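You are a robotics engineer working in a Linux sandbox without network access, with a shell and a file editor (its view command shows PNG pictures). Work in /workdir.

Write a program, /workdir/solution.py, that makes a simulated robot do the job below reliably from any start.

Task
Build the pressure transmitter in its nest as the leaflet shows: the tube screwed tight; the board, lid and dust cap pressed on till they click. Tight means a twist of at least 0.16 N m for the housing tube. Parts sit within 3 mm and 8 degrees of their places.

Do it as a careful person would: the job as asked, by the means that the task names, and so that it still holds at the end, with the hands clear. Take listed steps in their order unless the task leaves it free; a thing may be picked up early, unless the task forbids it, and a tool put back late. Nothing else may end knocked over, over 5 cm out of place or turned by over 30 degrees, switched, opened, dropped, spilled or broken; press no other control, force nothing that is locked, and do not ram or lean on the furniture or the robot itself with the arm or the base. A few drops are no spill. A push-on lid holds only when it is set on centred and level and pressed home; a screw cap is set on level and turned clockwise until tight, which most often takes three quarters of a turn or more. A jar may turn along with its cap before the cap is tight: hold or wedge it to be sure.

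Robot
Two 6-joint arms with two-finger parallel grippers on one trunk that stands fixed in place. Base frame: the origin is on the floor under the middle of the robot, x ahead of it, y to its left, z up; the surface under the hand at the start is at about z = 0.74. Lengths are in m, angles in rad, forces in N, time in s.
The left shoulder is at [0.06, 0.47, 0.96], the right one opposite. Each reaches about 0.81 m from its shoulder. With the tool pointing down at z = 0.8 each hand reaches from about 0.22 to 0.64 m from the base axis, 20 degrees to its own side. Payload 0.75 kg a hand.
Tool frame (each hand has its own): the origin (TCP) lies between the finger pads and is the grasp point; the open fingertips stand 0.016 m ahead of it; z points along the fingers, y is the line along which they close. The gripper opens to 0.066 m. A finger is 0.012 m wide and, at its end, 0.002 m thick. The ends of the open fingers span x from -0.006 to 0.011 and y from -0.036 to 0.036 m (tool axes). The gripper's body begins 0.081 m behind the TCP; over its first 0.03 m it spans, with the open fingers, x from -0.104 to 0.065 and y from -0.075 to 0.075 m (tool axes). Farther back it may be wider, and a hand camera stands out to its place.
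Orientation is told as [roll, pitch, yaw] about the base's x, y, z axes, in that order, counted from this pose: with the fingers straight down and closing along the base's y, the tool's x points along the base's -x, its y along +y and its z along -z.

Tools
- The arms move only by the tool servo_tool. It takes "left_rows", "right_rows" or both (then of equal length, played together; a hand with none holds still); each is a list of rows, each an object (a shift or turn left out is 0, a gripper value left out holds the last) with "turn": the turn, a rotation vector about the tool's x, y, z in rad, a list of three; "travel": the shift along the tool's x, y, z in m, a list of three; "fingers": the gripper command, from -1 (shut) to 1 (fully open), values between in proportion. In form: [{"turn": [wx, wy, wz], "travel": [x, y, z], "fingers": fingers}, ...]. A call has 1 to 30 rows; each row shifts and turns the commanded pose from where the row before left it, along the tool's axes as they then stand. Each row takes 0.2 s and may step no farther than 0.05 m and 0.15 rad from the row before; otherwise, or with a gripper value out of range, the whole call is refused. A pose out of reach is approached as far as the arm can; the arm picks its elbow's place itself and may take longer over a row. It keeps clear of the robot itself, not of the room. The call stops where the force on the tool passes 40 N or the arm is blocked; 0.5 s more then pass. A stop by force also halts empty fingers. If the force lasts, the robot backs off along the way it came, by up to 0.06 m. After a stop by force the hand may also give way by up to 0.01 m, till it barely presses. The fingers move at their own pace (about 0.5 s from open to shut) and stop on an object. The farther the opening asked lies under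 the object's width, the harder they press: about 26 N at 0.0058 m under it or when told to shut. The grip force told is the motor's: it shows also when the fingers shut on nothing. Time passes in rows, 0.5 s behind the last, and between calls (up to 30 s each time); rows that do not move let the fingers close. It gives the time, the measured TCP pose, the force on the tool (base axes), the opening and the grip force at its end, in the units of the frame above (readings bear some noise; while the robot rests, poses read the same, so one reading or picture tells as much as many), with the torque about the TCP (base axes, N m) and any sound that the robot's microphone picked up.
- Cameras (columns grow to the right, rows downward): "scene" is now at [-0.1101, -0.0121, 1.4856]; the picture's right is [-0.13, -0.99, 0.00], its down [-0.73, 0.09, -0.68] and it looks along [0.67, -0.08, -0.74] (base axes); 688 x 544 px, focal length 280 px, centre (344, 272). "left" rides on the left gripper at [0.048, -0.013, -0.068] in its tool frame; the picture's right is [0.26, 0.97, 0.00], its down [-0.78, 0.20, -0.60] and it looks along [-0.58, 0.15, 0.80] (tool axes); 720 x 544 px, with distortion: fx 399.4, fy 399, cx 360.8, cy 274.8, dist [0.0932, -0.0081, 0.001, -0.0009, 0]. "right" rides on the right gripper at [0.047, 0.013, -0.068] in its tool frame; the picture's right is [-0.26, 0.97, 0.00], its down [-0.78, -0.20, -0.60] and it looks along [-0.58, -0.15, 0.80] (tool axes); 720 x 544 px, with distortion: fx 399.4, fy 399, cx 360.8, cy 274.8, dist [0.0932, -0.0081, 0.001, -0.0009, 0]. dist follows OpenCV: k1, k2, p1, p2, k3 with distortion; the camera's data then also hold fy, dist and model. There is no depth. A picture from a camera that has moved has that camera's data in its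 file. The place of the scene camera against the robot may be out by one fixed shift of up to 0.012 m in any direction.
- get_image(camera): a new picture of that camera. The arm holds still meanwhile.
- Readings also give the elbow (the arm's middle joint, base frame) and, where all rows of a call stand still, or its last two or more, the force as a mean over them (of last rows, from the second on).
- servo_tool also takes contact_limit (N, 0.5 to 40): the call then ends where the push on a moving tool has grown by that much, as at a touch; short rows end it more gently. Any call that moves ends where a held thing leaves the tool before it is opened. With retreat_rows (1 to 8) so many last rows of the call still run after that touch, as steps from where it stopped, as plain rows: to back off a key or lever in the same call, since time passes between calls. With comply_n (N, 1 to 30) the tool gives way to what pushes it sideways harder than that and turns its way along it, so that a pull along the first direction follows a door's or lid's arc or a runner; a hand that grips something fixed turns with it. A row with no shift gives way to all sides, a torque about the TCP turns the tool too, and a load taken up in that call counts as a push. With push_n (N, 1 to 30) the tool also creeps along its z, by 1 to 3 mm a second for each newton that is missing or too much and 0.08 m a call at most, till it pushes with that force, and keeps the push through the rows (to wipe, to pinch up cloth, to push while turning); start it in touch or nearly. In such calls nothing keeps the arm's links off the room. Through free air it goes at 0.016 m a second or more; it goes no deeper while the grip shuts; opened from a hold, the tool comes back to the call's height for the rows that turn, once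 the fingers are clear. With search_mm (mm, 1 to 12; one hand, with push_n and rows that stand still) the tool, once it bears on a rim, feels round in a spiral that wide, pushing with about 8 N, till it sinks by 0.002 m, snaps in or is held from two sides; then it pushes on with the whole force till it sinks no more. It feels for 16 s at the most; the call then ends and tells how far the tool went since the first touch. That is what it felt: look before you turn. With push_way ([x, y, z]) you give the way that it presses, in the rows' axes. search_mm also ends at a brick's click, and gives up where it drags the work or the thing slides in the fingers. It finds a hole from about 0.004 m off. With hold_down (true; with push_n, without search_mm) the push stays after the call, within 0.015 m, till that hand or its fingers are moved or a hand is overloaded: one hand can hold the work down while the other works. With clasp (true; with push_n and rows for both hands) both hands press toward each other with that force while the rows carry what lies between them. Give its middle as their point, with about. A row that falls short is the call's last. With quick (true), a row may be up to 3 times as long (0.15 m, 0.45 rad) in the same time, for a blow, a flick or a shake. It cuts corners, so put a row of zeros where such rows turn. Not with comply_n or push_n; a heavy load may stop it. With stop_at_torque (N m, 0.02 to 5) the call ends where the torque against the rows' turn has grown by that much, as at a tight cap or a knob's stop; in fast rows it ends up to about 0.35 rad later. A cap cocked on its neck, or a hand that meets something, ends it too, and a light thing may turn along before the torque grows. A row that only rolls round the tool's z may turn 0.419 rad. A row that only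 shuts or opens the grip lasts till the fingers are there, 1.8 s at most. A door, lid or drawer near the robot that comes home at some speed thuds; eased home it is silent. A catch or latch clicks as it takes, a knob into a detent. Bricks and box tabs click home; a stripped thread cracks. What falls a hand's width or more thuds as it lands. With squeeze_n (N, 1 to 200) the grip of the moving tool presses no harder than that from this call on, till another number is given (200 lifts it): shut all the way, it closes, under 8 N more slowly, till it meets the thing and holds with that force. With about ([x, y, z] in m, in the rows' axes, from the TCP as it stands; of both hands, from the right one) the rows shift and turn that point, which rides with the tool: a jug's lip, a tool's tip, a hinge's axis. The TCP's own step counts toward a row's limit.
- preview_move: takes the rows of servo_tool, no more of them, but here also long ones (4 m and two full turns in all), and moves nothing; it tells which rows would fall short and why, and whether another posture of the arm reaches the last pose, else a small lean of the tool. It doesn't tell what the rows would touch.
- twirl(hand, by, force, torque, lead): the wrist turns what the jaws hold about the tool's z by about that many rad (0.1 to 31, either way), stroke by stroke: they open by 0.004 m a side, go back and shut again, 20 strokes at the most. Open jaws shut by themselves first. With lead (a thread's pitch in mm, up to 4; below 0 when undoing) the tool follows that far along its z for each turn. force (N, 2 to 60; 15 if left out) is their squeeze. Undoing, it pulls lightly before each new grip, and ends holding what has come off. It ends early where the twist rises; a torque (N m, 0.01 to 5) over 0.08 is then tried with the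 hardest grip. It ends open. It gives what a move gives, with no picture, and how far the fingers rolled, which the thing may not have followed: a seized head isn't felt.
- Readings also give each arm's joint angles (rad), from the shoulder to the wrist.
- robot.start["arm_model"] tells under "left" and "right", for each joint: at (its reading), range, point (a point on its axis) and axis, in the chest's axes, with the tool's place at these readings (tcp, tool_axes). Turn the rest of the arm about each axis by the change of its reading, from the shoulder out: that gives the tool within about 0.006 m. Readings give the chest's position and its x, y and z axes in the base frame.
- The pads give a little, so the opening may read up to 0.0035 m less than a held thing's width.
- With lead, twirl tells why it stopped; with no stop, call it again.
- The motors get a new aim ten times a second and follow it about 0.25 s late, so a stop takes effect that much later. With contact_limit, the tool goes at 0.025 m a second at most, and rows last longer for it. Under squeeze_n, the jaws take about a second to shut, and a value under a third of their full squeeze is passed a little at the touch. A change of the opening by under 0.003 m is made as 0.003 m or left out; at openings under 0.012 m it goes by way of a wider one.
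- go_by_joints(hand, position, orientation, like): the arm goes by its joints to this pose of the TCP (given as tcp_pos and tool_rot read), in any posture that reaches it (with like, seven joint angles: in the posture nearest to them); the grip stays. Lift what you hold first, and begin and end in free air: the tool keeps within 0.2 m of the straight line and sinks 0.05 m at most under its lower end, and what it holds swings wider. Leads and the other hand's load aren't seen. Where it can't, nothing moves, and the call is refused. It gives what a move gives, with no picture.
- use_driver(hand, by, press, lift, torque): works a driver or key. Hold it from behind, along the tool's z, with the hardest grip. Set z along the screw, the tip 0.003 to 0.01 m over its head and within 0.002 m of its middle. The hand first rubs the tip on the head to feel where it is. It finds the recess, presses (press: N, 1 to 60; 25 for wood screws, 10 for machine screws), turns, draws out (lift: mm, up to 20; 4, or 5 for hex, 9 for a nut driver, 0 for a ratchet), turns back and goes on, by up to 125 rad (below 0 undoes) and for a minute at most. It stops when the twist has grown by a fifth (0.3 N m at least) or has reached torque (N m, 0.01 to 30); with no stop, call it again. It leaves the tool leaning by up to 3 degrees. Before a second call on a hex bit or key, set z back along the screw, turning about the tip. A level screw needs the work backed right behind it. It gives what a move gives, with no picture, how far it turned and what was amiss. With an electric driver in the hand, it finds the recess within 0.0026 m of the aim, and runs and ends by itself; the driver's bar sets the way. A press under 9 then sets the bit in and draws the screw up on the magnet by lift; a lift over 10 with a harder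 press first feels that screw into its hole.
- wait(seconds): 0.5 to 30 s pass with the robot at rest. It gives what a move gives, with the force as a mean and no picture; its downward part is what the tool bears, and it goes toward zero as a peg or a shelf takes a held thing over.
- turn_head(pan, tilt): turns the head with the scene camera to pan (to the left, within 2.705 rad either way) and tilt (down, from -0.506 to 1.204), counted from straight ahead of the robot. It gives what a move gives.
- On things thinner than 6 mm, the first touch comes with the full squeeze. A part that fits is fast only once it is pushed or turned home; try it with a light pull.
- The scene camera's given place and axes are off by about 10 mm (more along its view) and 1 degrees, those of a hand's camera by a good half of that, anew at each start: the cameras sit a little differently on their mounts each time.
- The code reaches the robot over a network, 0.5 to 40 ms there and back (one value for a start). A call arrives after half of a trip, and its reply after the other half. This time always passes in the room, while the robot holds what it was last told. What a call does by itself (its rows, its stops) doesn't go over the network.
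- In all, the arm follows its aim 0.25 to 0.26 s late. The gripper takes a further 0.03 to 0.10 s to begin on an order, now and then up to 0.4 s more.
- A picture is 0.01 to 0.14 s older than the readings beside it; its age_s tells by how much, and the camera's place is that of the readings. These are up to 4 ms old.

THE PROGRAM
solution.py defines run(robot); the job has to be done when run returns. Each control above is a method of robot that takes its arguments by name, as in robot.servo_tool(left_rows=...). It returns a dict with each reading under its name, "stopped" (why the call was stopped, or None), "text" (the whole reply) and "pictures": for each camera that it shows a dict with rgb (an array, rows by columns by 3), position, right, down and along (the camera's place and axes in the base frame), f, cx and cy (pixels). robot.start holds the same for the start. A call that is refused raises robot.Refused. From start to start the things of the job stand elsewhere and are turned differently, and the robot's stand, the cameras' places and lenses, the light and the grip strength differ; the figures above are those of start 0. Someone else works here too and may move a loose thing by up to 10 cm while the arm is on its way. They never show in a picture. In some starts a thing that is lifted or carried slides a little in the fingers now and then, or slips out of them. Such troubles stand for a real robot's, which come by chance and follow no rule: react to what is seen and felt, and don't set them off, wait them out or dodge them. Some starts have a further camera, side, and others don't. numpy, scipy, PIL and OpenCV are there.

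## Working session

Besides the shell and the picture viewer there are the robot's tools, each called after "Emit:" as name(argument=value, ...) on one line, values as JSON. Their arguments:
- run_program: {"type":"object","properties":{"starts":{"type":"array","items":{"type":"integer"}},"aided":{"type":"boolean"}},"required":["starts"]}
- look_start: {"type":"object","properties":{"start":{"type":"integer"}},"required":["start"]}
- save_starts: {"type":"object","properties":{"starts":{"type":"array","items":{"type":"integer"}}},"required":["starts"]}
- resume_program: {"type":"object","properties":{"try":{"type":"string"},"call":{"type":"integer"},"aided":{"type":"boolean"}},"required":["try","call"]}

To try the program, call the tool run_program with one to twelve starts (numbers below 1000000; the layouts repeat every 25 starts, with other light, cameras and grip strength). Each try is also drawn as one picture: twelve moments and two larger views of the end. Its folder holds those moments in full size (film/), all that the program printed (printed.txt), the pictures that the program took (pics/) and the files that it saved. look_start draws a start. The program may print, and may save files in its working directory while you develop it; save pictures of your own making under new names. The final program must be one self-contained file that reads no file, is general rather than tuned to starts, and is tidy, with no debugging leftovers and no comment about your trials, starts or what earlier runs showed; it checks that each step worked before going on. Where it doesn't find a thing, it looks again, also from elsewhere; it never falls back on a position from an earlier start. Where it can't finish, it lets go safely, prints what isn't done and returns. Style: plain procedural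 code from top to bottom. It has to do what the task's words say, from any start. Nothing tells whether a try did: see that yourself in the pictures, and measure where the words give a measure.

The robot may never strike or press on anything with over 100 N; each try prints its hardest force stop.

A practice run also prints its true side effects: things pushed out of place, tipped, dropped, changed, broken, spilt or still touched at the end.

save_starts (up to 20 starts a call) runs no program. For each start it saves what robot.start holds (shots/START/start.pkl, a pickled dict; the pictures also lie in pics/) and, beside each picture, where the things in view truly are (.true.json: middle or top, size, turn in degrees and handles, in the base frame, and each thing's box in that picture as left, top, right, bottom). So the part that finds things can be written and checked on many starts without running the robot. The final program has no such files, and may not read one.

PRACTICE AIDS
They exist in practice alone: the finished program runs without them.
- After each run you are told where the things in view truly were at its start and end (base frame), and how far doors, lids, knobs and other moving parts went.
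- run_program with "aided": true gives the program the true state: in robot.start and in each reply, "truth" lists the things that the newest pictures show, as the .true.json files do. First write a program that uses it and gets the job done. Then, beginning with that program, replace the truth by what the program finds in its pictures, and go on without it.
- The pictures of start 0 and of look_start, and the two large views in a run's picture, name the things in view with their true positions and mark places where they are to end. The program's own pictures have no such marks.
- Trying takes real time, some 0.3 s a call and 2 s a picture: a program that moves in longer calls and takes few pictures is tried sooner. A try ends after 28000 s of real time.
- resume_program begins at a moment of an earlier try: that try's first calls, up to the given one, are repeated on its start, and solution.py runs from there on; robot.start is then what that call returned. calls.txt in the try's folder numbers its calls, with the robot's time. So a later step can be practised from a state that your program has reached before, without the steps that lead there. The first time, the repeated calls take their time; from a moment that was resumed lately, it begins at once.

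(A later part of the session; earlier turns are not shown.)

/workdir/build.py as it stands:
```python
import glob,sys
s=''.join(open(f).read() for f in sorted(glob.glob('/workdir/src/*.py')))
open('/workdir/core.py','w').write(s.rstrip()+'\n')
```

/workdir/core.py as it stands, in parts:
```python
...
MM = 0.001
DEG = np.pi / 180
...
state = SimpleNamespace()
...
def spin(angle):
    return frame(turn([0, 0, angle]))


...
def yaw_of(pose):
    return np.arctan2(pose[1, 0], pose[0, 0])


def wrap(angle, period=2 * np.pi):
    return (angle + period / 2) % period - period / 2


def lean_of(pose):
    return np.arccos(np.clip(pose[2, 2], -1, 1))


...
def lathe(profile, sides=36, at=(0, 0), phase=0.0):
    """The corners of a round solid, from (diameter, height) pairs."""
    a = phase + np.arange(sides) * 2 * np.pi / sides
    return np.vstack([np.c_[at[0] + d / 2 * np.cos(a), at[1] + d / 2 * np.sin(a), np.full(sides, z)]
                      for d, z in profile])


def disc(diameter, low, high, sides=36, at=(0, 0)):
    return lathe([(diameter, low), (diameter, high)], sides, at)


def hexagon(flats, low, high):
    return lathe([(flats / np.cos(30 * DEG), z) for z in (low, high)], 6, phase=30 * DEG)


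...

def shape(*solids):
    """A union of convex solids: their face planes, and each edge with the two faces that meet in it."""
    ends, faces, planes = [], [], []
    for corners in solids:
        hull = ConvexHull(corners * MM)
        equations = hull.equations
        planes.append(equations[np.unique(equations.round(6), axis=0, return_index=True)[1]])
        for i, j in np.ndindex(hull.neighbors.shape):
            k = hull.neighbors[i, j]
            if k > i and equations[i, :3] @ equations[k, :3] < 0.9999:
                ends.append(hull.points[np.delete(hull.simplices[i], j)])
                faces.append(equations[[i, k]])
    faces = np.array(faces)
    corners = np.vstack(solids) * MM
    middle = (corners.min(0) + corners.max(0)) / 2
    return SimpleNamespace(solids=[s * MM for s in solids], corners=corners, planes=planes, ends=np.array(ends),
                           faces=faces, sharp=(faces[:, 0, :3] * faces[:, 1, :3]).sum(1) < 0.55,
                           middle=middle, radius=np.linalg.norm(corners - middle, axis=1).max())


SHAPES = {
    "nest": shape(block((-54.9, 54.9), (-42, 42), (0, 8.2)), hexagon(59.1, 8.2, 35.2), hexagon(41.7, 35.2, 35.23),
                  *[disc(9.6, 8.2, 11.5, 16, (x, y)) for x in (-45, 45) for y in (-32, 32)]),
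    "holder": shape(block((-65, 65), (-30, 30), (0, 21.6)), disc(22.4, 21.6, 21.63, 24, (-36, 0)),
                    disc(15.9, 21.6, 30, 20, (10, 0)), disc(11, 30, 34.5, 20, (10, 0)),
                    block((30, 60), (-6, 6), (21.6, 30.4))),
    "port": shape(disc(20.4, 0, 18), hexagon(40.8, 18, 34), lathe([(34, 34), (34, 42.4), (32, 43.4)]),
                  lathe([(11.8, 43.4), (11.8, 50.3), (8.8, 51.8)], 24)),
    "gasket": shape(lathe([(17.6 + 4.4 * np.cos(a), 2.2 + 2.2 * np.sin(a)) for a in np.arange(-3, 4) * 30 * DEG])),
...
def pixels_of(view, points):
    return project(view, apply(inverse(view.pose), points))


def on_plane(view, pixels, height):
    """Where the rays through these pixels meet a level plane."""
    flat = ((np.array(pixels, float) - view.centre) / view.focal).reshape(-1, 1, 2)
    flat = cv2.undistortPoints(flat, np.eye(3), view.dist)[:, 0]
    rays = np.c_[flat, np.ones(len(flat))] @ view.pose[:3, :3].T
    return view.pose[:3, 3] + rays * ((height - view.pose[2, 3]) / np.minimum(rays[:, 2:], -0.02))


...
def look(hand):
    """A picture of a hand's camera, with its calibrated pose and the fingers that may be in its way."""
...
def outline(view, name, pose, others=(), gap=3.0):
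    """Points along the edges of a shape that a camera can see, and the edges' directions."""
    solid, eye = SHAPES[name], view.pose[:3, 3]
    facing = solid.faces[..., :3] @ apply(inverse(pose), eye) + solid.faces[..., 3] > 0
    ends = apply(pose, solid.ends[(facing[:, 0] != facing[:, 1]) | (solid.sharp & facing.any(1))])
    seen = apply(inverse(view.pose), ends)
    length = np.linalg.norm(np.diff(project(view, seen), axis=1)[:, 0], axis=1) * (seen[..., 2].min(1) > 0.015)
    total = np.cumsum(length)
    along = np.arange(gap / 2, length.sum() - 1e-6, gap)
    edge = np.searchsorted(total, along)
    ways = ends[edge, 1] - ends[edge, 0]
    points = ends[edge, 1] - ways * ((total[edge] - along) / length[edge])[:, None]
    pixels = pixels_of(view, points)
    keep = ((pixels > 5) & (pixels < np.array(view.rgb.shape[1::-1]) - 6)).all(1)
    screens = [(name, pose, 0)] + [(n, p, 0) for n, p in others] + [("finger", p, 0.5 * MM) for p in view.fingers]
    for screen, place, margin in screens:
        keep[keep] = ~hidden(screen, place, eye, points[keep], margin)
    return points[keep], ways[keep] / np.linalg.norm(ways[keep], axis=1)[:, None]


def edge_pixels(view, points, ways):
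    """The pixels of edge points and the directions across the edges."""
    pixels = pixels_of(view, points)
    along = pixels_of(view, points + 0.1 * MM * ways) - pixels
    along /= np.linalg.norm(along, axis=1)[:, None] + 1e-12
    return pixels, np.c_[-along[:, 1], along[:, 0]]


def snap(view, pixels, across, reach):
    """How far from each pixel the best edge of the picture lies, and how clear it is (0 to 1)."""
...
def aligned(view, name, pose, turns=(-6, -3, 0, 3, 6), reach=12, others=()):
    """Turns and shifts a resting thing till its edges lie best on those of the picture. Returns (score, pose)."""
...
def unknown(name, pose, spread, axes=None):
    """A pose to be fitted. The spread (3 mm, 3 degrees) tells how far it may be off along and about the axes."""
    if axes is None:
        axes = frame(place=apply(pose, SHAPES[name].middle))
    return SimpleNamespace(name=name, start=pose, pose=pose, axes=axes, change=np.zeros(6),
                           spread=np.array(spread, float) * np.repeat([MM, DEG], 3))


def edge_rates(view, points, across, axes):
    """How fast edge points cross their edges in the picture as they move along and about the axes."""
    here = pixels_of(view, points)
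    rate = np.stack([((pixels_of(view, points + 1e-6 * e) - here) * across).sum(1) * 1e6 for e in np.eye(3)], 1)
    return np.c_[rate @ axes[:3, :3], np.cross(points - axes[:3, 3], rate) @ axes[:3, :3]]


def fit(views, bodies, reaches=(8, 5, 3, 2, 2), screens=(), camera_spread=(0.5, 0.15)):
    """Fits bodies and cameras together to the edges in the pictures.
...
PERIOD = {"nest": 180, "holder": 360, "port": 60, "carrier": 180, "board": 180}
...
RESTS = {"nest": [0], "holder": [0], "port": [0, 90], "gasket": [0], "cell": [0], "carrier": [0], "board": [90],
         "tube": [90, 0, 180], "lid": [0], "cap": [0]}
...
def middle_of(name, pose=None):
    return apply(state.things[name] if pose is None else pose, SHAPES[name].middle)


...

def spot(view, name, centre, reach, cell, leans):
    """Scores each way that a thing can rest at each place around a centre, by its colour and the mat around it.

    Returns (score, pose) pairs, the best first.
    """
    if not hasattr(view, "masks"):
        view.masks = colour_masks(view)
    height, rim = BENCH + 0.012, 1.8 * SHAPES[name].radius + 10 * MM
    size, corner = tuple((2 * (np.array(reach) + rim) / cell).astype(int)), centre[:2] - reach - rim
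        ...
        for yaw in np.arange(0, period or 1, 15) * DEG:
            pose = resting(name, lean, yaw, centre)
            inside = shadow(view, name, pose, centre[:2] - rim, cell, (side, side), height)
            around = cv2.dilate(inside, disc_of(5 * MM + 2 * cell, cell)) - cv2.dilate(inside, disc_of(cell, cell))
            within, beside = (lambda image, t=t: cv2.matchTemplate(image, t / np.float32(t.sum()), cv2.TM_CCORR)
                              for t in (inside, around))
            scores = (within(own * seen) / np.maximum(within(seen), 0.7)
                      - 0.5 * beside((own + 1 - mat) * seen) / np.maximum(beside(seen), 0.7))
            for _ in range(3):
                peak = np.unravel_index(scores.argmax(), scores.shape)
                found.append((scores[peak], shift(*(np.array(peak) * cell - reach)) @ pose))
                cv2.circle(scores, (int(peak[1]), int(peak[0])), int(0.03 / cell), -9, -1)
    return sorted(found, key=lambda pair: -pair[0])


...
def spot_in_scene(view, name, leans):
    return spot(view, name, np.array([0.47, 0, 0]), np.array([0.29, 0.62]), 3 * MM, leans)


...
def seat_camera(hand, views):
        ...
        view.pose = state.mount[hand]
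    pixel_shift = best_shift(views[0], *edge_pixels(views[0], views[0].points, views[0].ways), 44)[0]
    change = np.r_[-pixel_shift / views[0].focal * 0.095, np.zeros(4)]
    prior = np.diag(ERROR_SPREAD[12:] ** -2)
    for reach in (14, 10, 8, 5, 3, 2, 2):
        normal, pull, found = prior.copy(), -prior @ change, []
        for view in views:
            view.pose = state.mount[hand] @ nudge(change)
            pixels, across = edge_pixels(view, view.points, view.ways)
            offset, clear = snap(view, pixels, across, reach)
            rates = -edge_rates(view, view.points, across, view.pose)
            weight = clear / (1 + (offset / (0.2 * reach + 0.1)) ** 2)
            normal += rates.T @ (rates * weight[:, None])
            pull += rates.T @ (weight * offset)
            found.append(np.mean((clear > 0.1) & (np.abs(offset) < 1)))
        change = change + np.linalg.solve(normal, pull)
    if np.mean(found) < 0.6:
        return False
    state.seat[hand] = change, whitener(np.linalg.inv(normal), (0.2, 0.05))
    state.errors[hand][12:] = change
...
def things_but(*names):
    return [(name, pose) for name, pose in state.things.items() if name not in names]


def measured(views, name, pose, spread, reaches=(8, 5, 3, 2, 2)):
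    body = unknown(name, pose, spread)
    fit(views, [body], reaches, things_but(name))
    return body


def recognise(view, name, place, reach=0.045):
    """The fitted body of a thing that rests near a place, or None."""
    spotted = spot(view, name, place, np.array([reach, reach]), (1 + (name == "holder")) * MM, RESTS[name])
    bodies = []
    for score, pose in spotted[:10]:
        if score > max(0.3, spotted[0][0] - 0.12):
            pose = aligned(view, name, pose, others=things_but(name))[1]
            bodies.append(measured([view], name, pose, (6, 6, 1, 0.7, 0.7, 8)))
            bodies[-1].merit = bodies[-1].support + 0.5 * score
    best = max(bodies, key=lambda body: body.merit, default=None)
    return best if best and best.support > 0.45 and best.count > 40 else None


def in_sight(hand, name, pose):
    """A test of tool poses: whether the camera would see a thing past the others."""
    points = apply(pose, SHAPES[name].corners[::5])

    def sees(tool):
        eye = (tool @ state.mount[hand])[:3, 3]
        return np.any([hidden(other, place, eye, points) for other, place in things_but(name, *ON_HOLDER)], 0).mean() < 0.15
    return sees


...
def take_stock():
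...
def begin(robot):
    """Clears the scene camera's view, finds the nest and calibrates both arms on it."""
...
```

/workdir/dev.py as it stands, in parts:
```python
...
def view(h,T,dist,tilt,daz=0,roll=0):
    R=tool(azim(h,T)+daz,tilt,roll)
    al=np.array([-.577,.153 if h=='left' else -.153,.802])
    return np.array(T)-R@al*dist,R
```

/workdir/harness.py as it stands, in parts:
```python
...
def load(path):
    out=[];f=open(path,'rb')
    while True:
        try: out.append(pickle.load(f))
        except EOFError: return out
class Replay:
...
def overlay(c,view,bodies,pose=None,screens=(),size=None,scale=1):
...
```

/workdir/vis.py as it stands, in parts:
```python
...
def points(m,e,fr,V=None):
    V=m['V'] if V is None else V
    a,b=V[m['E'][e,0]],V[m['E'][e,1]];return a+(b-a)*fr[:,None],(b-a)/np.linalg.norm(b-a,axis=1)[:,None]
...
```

View /workdir/v/a.png

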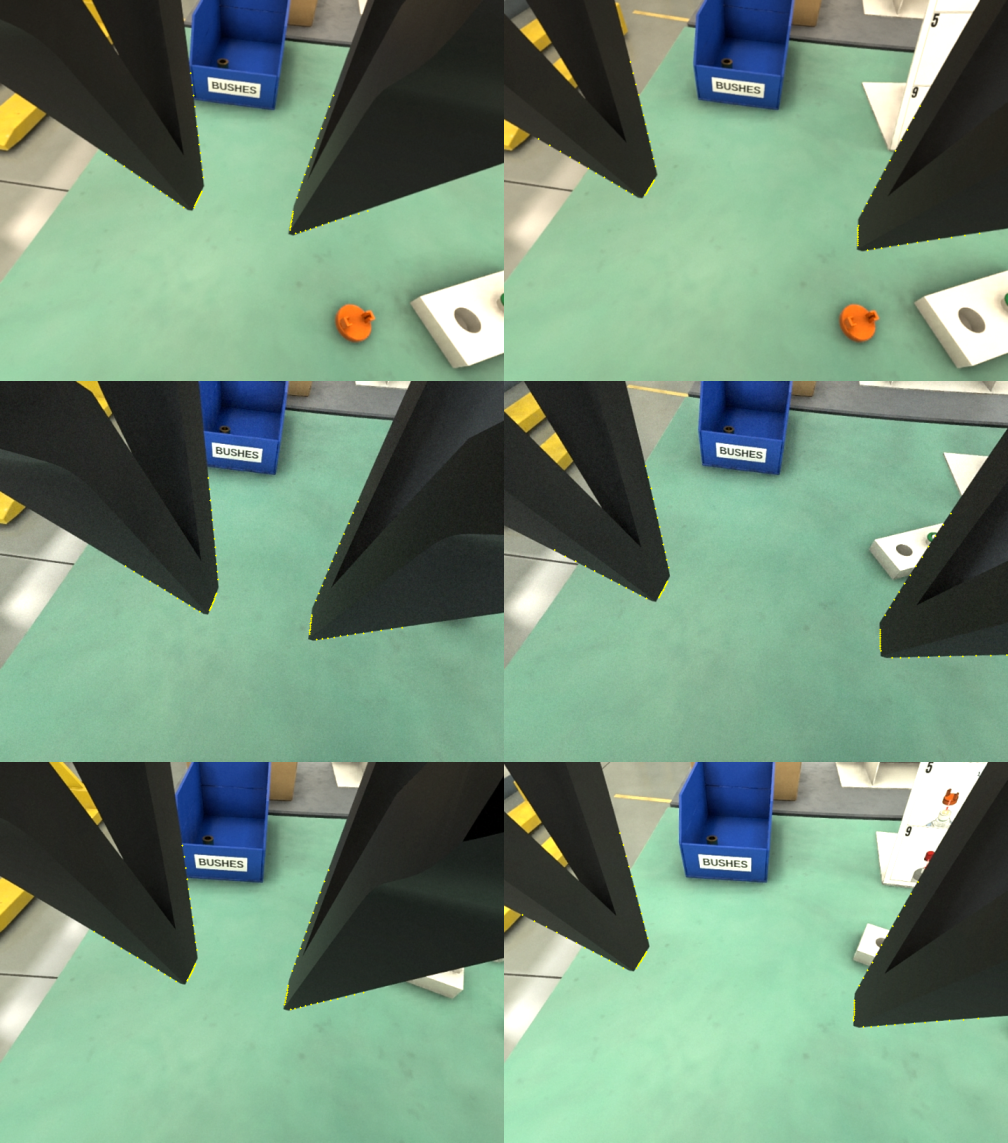

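```bash
cd /workdir && python3 - <<'E'
s=open('src/50_calib.py').read()
s=s.replace('''            pixels, across = edge_pixels(view, view.points, view.ways)
            offset, clear = snap(view, pixels, across, reach)
            rates = -edge_rates(view, view.points, across, view.pose)
''','''            keep = in_picture(view, pixels_of(view, view.points))
            pixels, across = edge_pixels(view, view.points[keep], view.ways[keep])
            offset, clear = snap(view, pixels, across, reach)
            rates = -edge_rates(view, view.points[keep], across, view.pose)
''')
open('src/50_calib.py','w').write(s)
s=open('src/40_vision.py').read()
s=s.replace('''    pixels = pixels_of(view, points)
    keep = ((pixels > 5) & (pixels < np.array(view.rgb.shape[1::-1]) - 6)).all(1)
''','''    keep = in_picture(view, pixels_of(view, points))
''').replace('''def on_plane(''','''def in_picture(view, pixels):
    return ((pixels > 5) & (pixels < np.array(view.rgb.shape[1::-1]) - 6)).all(1)


def on_plane(''')
open('src/40_vision.py','w').write(s)
E
python3 build.py; ls runs/010_start1/fits runs/010_start5/fits | tr '\n' ' '; cat > t2.py <<'E'
import core as c, harness as H, numpy as np, sys,pickle,cv2
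ims=[]
rc=c.recognise
def r2(view,name,place,*a):
    sp=c.spot(view,name,place,np.array([.045,.045]),.001,c.RESTS[name]);b=rc(view,name,place,*a)
    print(name,[round(float(s),2) for s,_ in sp[:6]],b and (round(b.support,2),b.count))
    if name=='port' and len(ims)<8:
        ims.append(H.overlay(c,view,[(name,sp[0][1])],size=190,scale=2))
    return b
c.recognise=r2
for s in sys.argv[1:]:
    r=H.Replay(f'runs/010_start{s}/replies.pkl')
    try: c.begin(r);c.take_stock()
    except BaseException as e: print(e)
while len(ims)%4: ims.append(ims[0]*0)
cv2.imwrite('v/a.png',np.vstack([np.hstack(ims[i:i+4]) for i in range(0,len(ims),4)]))
E
python3 t2.py 1 5
```

```text
runs/010_start1/fits: 0046_001_holder.jpg 0046_002_holder.jpg 0048_003_cell.jpg 0050_004_port.jpg 0050_005_port.jpg 0050_006_port.jpg 0050_007_port.jpg 0050_008_port.jpg 0050_009_port.jpg 0050_010_port.jpg 0050_011_port.jpg 0050_012_port.jpg 0050_013_port.jpg 0054_014_port.jpg 0054_015_port.jpg 0054_016_port.jpg 0054_017_port.jpg 0054_018_port.jpg 0054_019_port.jpg 0054_020_port.jpg 0054_021_port.jpg 0054_022_port.jpg 0054_023_port.jpg 0056_024_port.jpg 0056_025_port.jpg 0056_026_port.jpg 0056_027_port.jpg 0056_028_port.jpg 0056_029_port.jpg 0056_030_port.jpg 0056_031_port.jpg 0056_032_port.jpg 0056_033_port.jpg 0058_034_port.jpg 0058_035_port.jpg 0058_036_port.jpg 0058_037_port.jpg 0058_038_port.jpg 0058_039_port.jpg 0058_040_port.jpg 0058_041_port.jpg 0058_042_port.jpg 0058_043_port.jpg 0060_044_port.jpg 0060_045_port.jpg 0060_046_port.jpg 0060_047_port.jpg 0060_048_port.jpg 0060_049_port.jpg 0060_050_port.jpg 0060_051_port.jpg 0060_052_port.jpg 0060_053_port.jpg 0062_054_port.jpg 0062_055_port.jpg 0062_056_port.jpg 0062_057_port.jpg 0062_058_port.jpg 0062_059_port.jpg 0062_060_port.jpg 0062_061_port.jpg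 0062_062_port.jpg 0062_063_port.jpg 0064_064_port.jpg 0064_065_port.jpg 0064_066_port.jpg 0064_067_port.jpg 0064_068_port.jpg 0064_069_port.jpg 0064_070_port.jpg 0064_071_port.jpg 0064_072_port.jpg 0064_073_port.jpg 0068_074_port.jpg 0068_075_port.jpg 0068_076_port.jpg 0068_077_port.jpg 0068_078_port.jpg 0068_079_port.jpg 0068_080_port.jpg 0068_081_port.jpg 0068_082_port.jpg 0068_083_port.jpg 0072_084_port.jpg 0072_085_port.jpg 0072_086_port.jpg 0072_087_port.jpg 0072_088_port.jpg 0072_089_port.jpg 0072_090_port.jpg 0072_091_port.jpg 0072_092_port.jpg 0072_093_port.jpg 0077_094_port.jpg 0077_095_port.jpg 0077_096_port.jpg 0077_097_port.jpg 0077_098_port.jpg 0077_099_port.jpg 0077_100_port.jpg 0077_101_port.jpg 0077_102_port.jpg 0077_103_port.jpg 0085_104_port.jpg 0085_105_port.jpg 0085_106_port.jpg 0085_107_port.jpg 0085_108_port.jpg 0085_109_port.jpg 0085_110_port.jpg 0085_111_port.jpg 0085_112_port.jpg 0085_113_port.jpg  runs/010_start5/fits: 0046_001_holder.jpg 0046_002_holder.jpg 0046_003_holder.jpg 0046_004_holder.jpg 0048_005_carrier.jpg 0048_006_carrier.jpg 0048_007_carrier.jpg 0048_008_carrier.jpg 0048_009_carrier.jpg 0048_010_carrier.jpg 0048_011_carrier.jpg 0048_012_carrier.jpg 0048_013_carrier.jpg 0048_014_carrier.jpg 0050_015_cell.jpg 0052_016_port.jpg 0052_017_port.jpg 0052_018_port.jpg 0052_019_port.jpg 0052_020_port.jpg 0052_021_port.jpg 0052_022_port.jpg 0052_023_port.jpg 0052_024_port.jpg 0052_025_port.jpg 0056_026_port.jpg 0056_027_port.jpg 0056_028_port.jpg 0056_029_port.jpg 0056_030_port.jpg 0056_031_port.jpg 0056_032_port.jpg 0056_033_port.jpg 0056_034_port.jpg 0056_035_port.jpg 0058_036_port.jpg 0058_037_port.jpg 0058_038_port.jpg 0058_039_port.jpg 0058_040_port.jpg 0058_041_port.jpg 0058_042_port.jpg 0058_043_port.jpg 0058_044_port.jpg 0058_045_port.jpg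 0060_046_port.jpg 0060_047_port.jpg 0060_048_port.jpg 0060_049_port.jpg 0060_050_port.jpg 0060_051_port.jpg 0060_052_port.jpg 0060_053_port.jpg 0060_054_port.jpg 0060_055_port.jpg 0062_056_port.jpg 0062_057_port.jpg 0062_058_port.jpg 0062_059_port.jpg 0062_060_port.jpg 0062_061_port.jpg 0062_062_port.jpg 0062_063_port.jpg 0062_064_port.jpg 0062_065_port.jpg 0064_066_port.jpg 0064_067_port.jpg 0064_068_port.jpg 0064_069_port.jpg 0064_070_port.jpg 0064_071_port.jpg 0064_072_port.jpg 0064_073_port.jpg 0064_074_port.jpg 0064_075_port.jpg 0066_076_port.jpg 0066_077_port.jpg 0066_078_port.jpg 0066_079_port.jpg 0066_080_port.jpg 0066_081_port.jpg 0066_082_port.jpg 0066_083_port.jpg 0066_084_port.jpg 0066_085_port.jpg 0071_086_port.jpg 0071_087_port.jpg 0071_088_port.jpg 0071_089_port.jpg 0071_090_port.jpg 0071_091_port.jpg 0071_092_port.jpg 0071_093_port.jpg 0071_094_port.jpg 0071_095_port.jpg 0076_096_port.jpg 0076_097_port.jpg 0076_098_port.jpg 0076_099_port.jpg 0076_100_port.jpg 0076_101_port.jpg 0076_102_port.jpg 0076_103_port.jpg 0076_104_port.jpg 0076_105_port.jpg 0081_106_port.jpg 0081_107_port.jpg 0081_108_port.jpg 0081_109_port.jpg 0081_110_port.jpg 0081_111_port.jpg 0081_112_port.jpg 0081_113_port.jpg 0081_114_port.jpg 0081_115_port.jpg 0086_116_port.jpg 0086_117_port.jpg 0086_118_port.jpg 0086_119_port.jpg 0086_120_port.jpg 0086_121_port.jpg 0086_122_port.jpg 0086_123_port.jpg 0086_124_port.jpg 0086_125_port.jpg 0091_126_port.jpg 0091_127_port.jpg 0091_128_port.jpg 0091_129_port.jpg 0091_130_port.jpg 0091_131_port.jpg 0091_132_port.jpg 0091_133_port.jpg 0091_134_port.jpg 0091_135_port.jpg holder [0.78, 0.78, 0.6, 0.6, 0.51, 0.51] (np.float64(0.87), 550)
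cell [0.64, 0.0, 0.0] (np.float64(0.99), 131)
port [0.82, 0.82, 0.82, 0.82, 0.82, 0.81] None
port [0.8, 0.8, 0.79, 0.79, 0.79, 0.79] None
port [0.83, 0.82, 0.82, 0.82, 0.81, 0.81] None
port [0.78, 0.78, 0.78, 0.78, 0.78, 0.78] None
port [0.8, 0.8, 0.8, 0.8, 0.8, 0.8] None
port [0.81, 0.81, 0.81, 0.81, 0.8, 0.79] None
port [0.82, 0.82, 0.82, 0.81, 0.8, 0.8] None
port [0.4, 0.39, 0.38, 0.38, 0.38, 0.38] None
port [0.81, 0.8, 0.8, 0.8, 0.8, 0.8] None
port [0.44, 0.41, 0.41, 0.39, 0.39, 0.39] None
port [0.46, 0.43, 0.42, 0.42, 0.4, 0.4] None
the port was not found
holder [0.65, 0.65, 0.54, 0.54, 0.5, 0.5] (np.float64(0.88), 541)
carrier [0.89, 0.87, 0.87, 0.84, 0.84, 0.81] (np.float64(0.88), 163)
cell [0.63, 0.0, 0.0] (np.float64(0.99), 127)
port [0.8, 0.8, 0.8, 0.8, 0.8, 0.8] None
port [0.81, 0.81, 0.8, 0.8, 0.8, 0.8] None
port [0.81, 0.8, 0.8, 0.8, 0.8, 0.8] None
port [0.82, 0.81, 0.81, 0.81, 0.81, 0.81] None
port [0.81, 0.81, 0.81, 0.81, 0.81, 0.81] None
port [0.82, 0.82, 0.82, 0.81, 0.8, 0.79] None
port [0.82, 0.82, 0.81, 0.81, 0.8, 0.79] None
port [0.41, 0.4, 0.4, 0.4, 0.39, 0.39] None
port [0.8, 0.8, 0.8, 0.8, 0.8, 0.8] None
port [0.4, 0.4, 0.4, 0.4, 0.39, 0.38] None
port [0.46, 0.44, 0.44, 0.43, 0.4, 0.39] None
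port [0.43, 0.43, 0.42, 0.42, 0.41, 0.41] None
the port was not found
```

View /workdir/v/a.png

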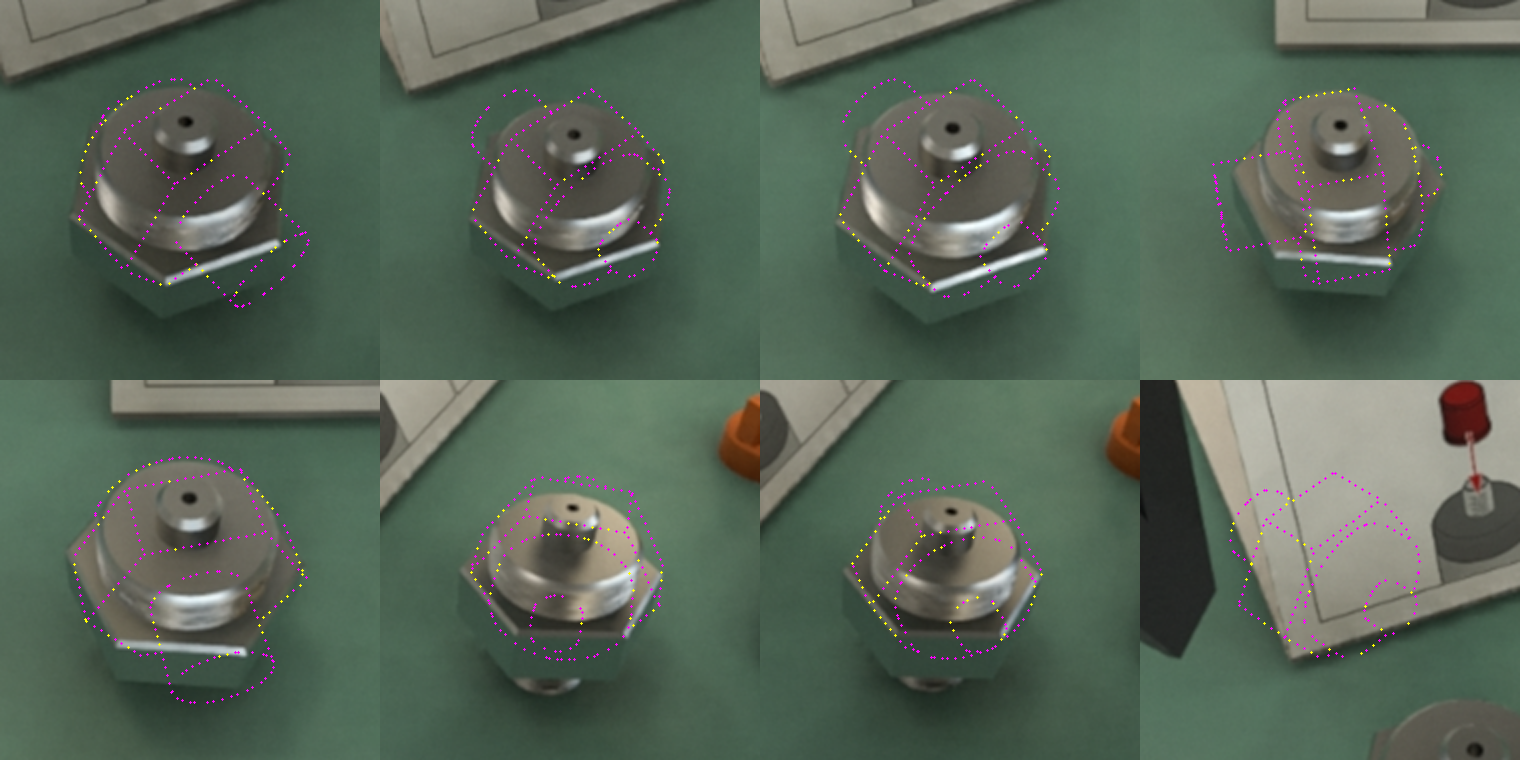

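```bash
cd /workdir && python3 - <<'E'
s=open('src/60_find.py').read()
a=s.index('    bodies = []\n');b=s.index('def in_sight')
s=s[:a]+'''    spotted = [(score, *aligned(view, name, pose, (-5, 0, 5) if name in PERIOD or lean_of(pose) > 0.1 else (0,), 20,
                                things_but(name)))
               for score, pose in spotted if score > max(0.25, spotted[0][0] - 0.35)]
    bodies = []
    for score, _, pose in sorted(spotted, key=lambda s: -s[1] - 0.2 * s[0])[:6]:
        bodies.append(measured([view], name, pose, (6, 6, 1, 0.7, 0.7, 8), (5, 4, 3, 2, 2)))
        bodies[-1].merit = bodies[-1].support + 0.3 * score
    best = max(bodies, key=lambda body: body.merit, default=None)
    return best if best and best.support > 0.45 and best.count > 40 else None


'''+s[b:]
s=s.replace('''(1 + (name == "holder")) * MM, RESTS[name])
''','''(1 + (name == "holder")) * MM, RESTS[name])
''')
open('src/60_find.py','w').write(s)
s=open('src/45_colour.py').read()
s=s.replace('def spot(view, name, centre, reach, cell, leans):','def spot(view, name, centre, reach, cell, leans, peaks=1):').replace('for _ in range(3):\n                peak','for _ in range(peaks):\n                peak').replace('3 * MM, leans)','3 * MM, leans, 3)')
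open('src/45_colour.py','w').write(s)
s=open('src/20_shapes.py').read()
s=s.replace("(8.8, 51.8)], 24)),","(8.8, 51.8)], 24), disc(3.2, 51.8, 51.83, 12)),")
open('src/20_shapes.py','w').write(s)
E
python3 build.py; cat > t2.py <<'E'
import core as c, harness as H, numpy as np, sys,pickle,cv2,time
ims=[]
for s in sys.argv[1:]:
    n,d=pickle.load(open(f'runs/010_start{s}/ck_cal.pkl','rb'));vars(c.state).update(d)
    L=H.load(f'runs/010_start{s}/replies.pkl');T=[t for t in L[0][2]['truth'] if t['name']=='pressure port'][0]
    class R:
        def get_image(self,camera): return L[i][2]
    c.state.robot=R();k=0
    for i in range(n,len(L)):
        if L[i][0]=='servo_tool': c.state.reply=L[i][2]
        if L[i][0]=='get_image' and L[i][1]['camera']!='scene' and i>=50 and k<6:
            v=c.look(L[i][1]['camera']);t0=time.time();b=c.recognise(v,'port',np.array(T['centre']));k+=1
            if b: 
                print(i,round(b.support,2),b.count,(c.middle_of('port',b.pose)-T['centre'])*1000,np.degrees(c.lean_of(b.pose)).round(1),c.wrap(np.degrees(c.yaw_of(b.pose))-T['yaw'],60).round(1),round(time.time()-t0,1))
                ims.append(H.overlay(c,v,[('port',b.pose)],size=128,scale=3))
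            else: print(i,None)
while len(ims)%4: ims.append(ims[0]*0)
cv2.imwrite('v/a.png',np.vstack([np.hstack(ims[i:i+4]) for i in range(0,len(ims),4)]))
E
python3 t2.py 1 5
```

```text
50 0.64 276 [ 4.38  1.9  -1.1 ] 0.1 -3.4 1.1
54 0.73 249 [ 4.58  1.77 -1.15] 0.6 0.0 1.0
56 0.65 277 [ 4.46  2.29 -0.97] 0.1 -3.6 1.1
58 0.68 271 [ 4.5   2.33 -0.95] 0.5 0.5 1.0
60 0.66 304 [ 3.97  2.46 -0.73] 0.1 0.7 1.1
62 0.71 262 [ 4.17  1.79 -0.79] 0.2 2.1 1.0
50 0.9 217 [ 3.62 -2.62 -0.63] 0.2 -0.4 1.0
52 0.78 255 [ 3.54 -2.78 -0.61] 0.3 -0.5 1.0
56 0.77 252 [ 3.7  -2.72 -0.76] 0.3 -0.4 1.0
58 0.84 256 [ 3.64 -2.61 -0.72] 0.4 -0.8 1.0
60 0.82 237 [ 3.6  -2.09 -0.95] 0.5 -0.7 1.0
62 0.83 241 [ 3.7  -2.11 -1.02] 0.5 -0.6 1.0
```

View /workdir/v/a.png

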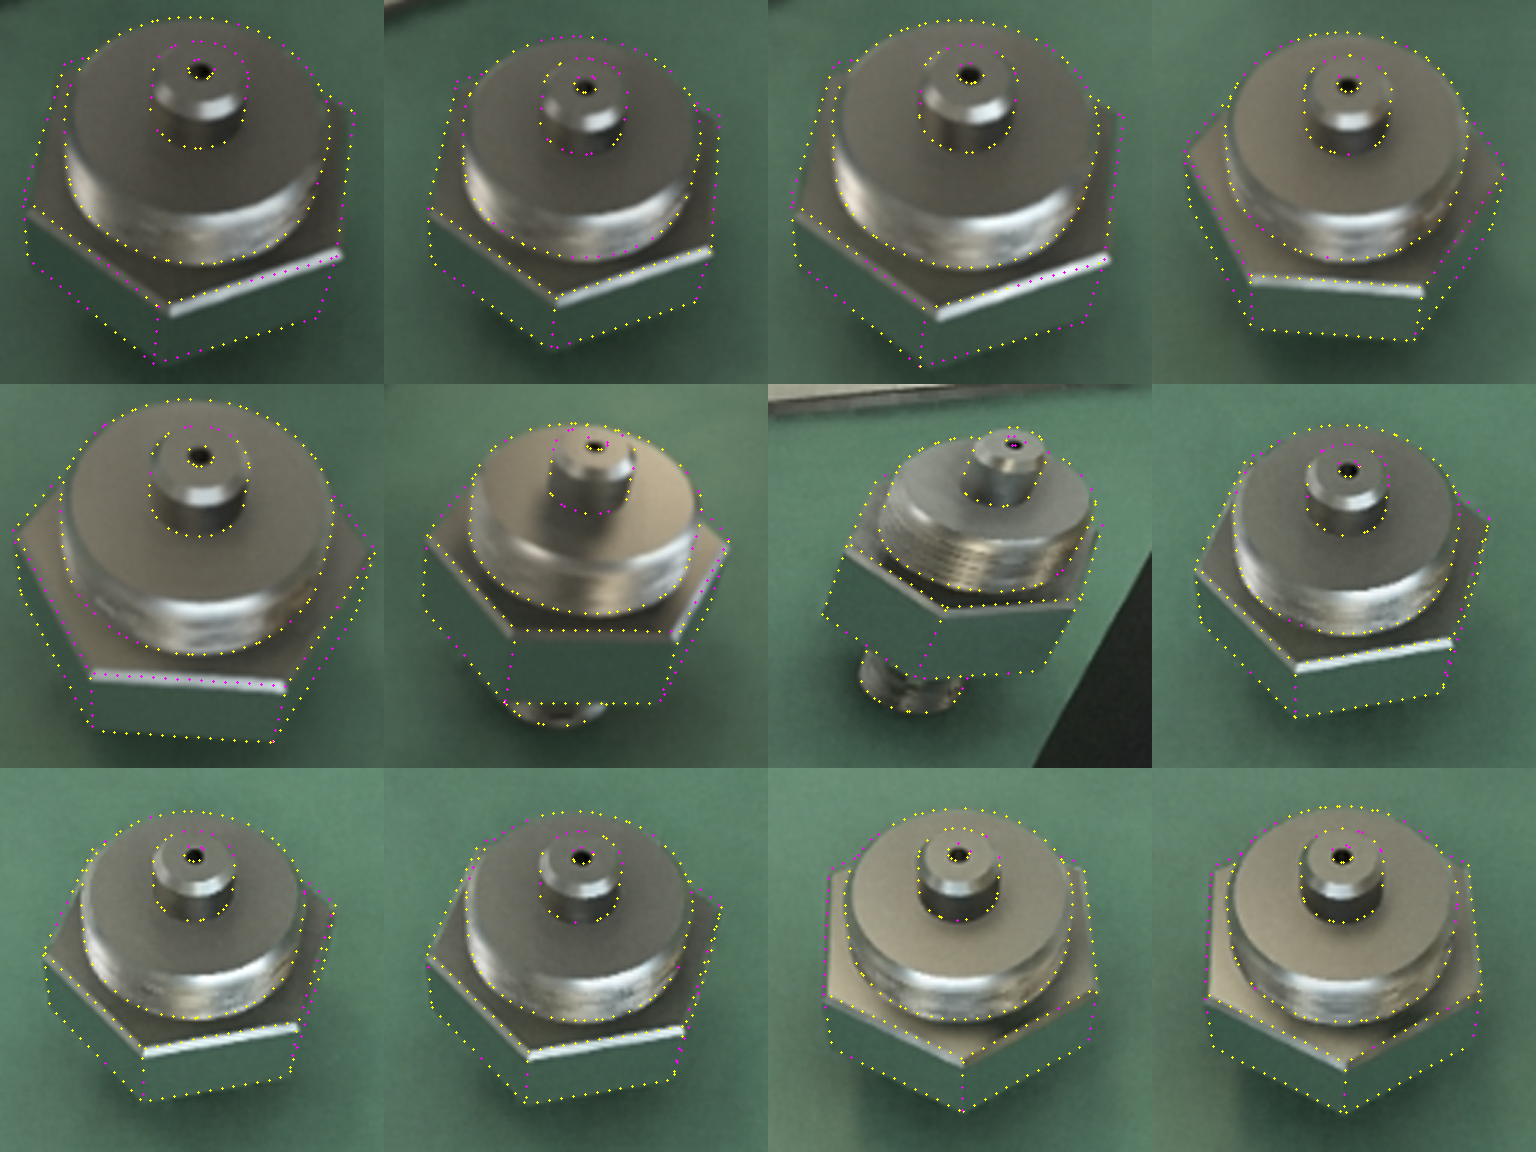

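```bash
cd /workdir && python3 - <<'E'
s=open('src/20_shapes.py').read()
s=s.replace('''def hexagon(flats, low, high):
    return lathe([(flats / np.cos(30 * DEG), z) for z in (low, high)], 6, phase=30 * DEG)
''','''def hexagon(*profile):
    """A six-sided solid, from (width across flats, height) pairs."""
    return lathe([(flats / np.cos(30 * DEG), z) for flats, z in profile], 6, phase=30 * DEG)
''')
s=s.replace('def shape(*solids):','def shape(*solids, crease=56):').replace("< 0.55,","< np.cos(crease * DEG),")
s=s.replace('''    """A union of convex solids: their face planes, and each edge with the two faces that meet in it."""''','''    """A union of convex solids: their face planes, and each edge with the two faces that meet in it.

    Edges show in a picture on the outline, and where the faces meet at more than the crease angle.
    """''')
s=s.replace('hexagon(59.1, 8.2, 35.2), hexagon(41.7, 35.2, 35.23),','hexagon((59.1, 8.2), (59.1, 35.2)),\n                  hexagon((41.7, 35.2), (41.7, 35.23)),')
s=s.replace('hexagon(40.8, 18, 34)','hexagon((40.8, 18), (40.8, 34))')
open('src/20_shapes.py','w').write(s)
E
python3 build.py; cat > dims.py <<'E'
"""Coordinate search over a shape's dimensions: maximises how well edges agree over many views."""
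import core as c, numpy as np
def score(name,sets):
    tot=[];out=[]
    for views,pose,spread,screens in sets:
        b=c.unknown(name,pose,spread);cams=c.fit(views,[b],(2,2),screens);out.append(b.pose)
        for v,cam in zip(views,cams):
            w=type(v)(**vars(v));w.pose=cam.pose
            p,ws=c.outline(w,name,b.pose,screens,1.5)
            if len(p)<10: continue
            o,k=c.snap(w,*c.edge_pixels(w,p,ws),2);tot.append(np.mean(k*np.exp(-o**2/2/.45**2)))
    return np.mean(tot),out
def search(name,make,p,sets,steps=(.4,.2,.1)):
    def f(p):
        c.SHAPES[name]=make(**p);return score(name,sets)
    best,poses=f(p);print('start',best)
    for st in steps:
        sets[:]=[(s[0],q,*s[2:]) for s,q in zip(sets,poses)];best,poses=f(p)
        for k in p:
            for d in(st,-st):
                moved=False
                while True:
                    q=dict(p);q[k]+=d
                    try: s,ps=f(q)
                    except Exception: break
                    if s>best+1e-4: best,p,poses,moved=s,q,ps,True
                    else: break
                if moved: break
        print(round(best,3),{k:round(v,2) for k,v in p.items()},flush=True)
    f(p);return p,poses
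E
cat > t2.py <<'E'
import core as c, harness as H, numpy as np, sys,pickle,cv2,time,dims
from core import disc,hexagon,lathe,shape
sets=[];Y=[]
for s in (1,5):
    n,d=pickle.load(open(f'runs/010_start{s}/ck_cal.pkl','rb'));vars(c.state).update(d)
    L=H.load(f'runs/010_start{s}/replies.pkl');T=[t for t in L[0][2]['truth'] if t['name']=='pressure port'][0]
    class R:
        def get_image(self,camera): return L[i][2]
    c.state.robot=R();vs=[]
    for i in range(n,len(L)):
        if L[i][0]=='servo_tool': c.state.reply=L[i][2]
        if L[i][0]=='get_image' and L[i][1]['camera']!='scene' and i>=50 and len(vs)<6:
            vs.append(c.look(L[i][1]['camera']))
    b=c.recognise(vs[1],'port',np.array(T['centre']));b=c.measured(vs,'port',b.pose,(3,3,2,1,1,5))
    sets.append((vs,b.pose,(3,3,2,1,1,5),[]));Y.append(T['yaw'])
def make(sd,af,z0,z1,ch,td,z2,tc,pd,z3,pc,hd):
    return shape(disc(sd,0,z0),hexagon((af-2*ch,z0),(af,z0+ch),(af,z1-ch),(af-2*ch,z1)),lathe([(td,z1),(td,z2-tc),(td-2*tc,z2)]),lathe([(pd,z2),(pd,z3-pc),(pd-2*pc,z3)],24),disc(hd,z3,z3+.03,12),crease=40)
p,poses=dims.search('port',make,dict(sd=20.4,af=41,z0=18,z1=34,ch=1,td=34,z2=43.4,tc=1,pd=11.8,z3=51.8,pc=1.5,hd=3.2),sets)
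ims=[]
for (vs,_,sp,_),P,y in zip(sets,poses,Y):
    for v in vs:
        b=c.measured([v],'port',P@c.spin(0.04),(3,3,1,.7,.7,8));print(round(b.support,2),c.wrap(np.degrees(c.yaw_of(b.pose))-y,60).round(1),(b.pose-P)[:3,3]*1000)
        ims.append(H.overlay(c,v,[('port',b.pose)],size=128,scale=3))
cv2.imwrite('v/a.png',np.vstack([np.hstack(ims[i:i+4]) for i in range(0,len(ims),4)]))
E
time python3 t2.py
```

```text
start 0.4264951787739264
0.583 {'sd': 20.8, 'af': 41.8, 'z0': 18, 'z1': 33.6, 'ch': 1, 'td': 34, 'z2': 43.8, 'tc': 1, 'pd': 12.6, 'z3': 51.8, 'pc': 1.5, 'hd': 2.8}
0.524 {'sd': 21.0, 'af': 41.8, 'z0': 17.6, 'z1': 33.8, 'ch': 1, 'td': 33.8, 'z2': 43.8, 'tc': 1, 'pd': 12.4, 'z3': 51.8, 'pc': 1.5, 'hd': 2.4}
0.509 {'sd': 21.0, 'af': 41.8, 'z0': 17.7, 'z1': 33.8, 'ch': 1, 'td': 33.8, 'z2': 43.9, 'tc': 1.1, 'pd': 12.2, 'z3': 51.8, 'pc': 1.5, 'hd': 2.4}
0.78 0.6 [ 0.1  -0.17 -0.1 ]
0.79 0.6 [ 0.02 -0.18 -0.02]
0.82 0.6 [0.09 0.22 0.11]
0.8 0.5 [ 0.18  0.41 -0.01]
0.78 0.5 [0.07 0.55 0.02]
0.85 0.7 [-0.36 -1.21  0.02]
0.86 -0.1 [ 0.31 -0.6   0.11]
0.82 -0.3 [-0.14 -0.31  0.1 ]
0.84 -0.4 [-0.11 -0.29  0.04]
0.82 -0.3 [-0.09 -0.09 -0.  ]
0.87 -0.3 [-0.41  0.76  0.11]
0.87 -0.3 [-0.34  0.77 -0.  ]
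real	0m17.215s
user	0m17.156s
sys	0m0.224s
```

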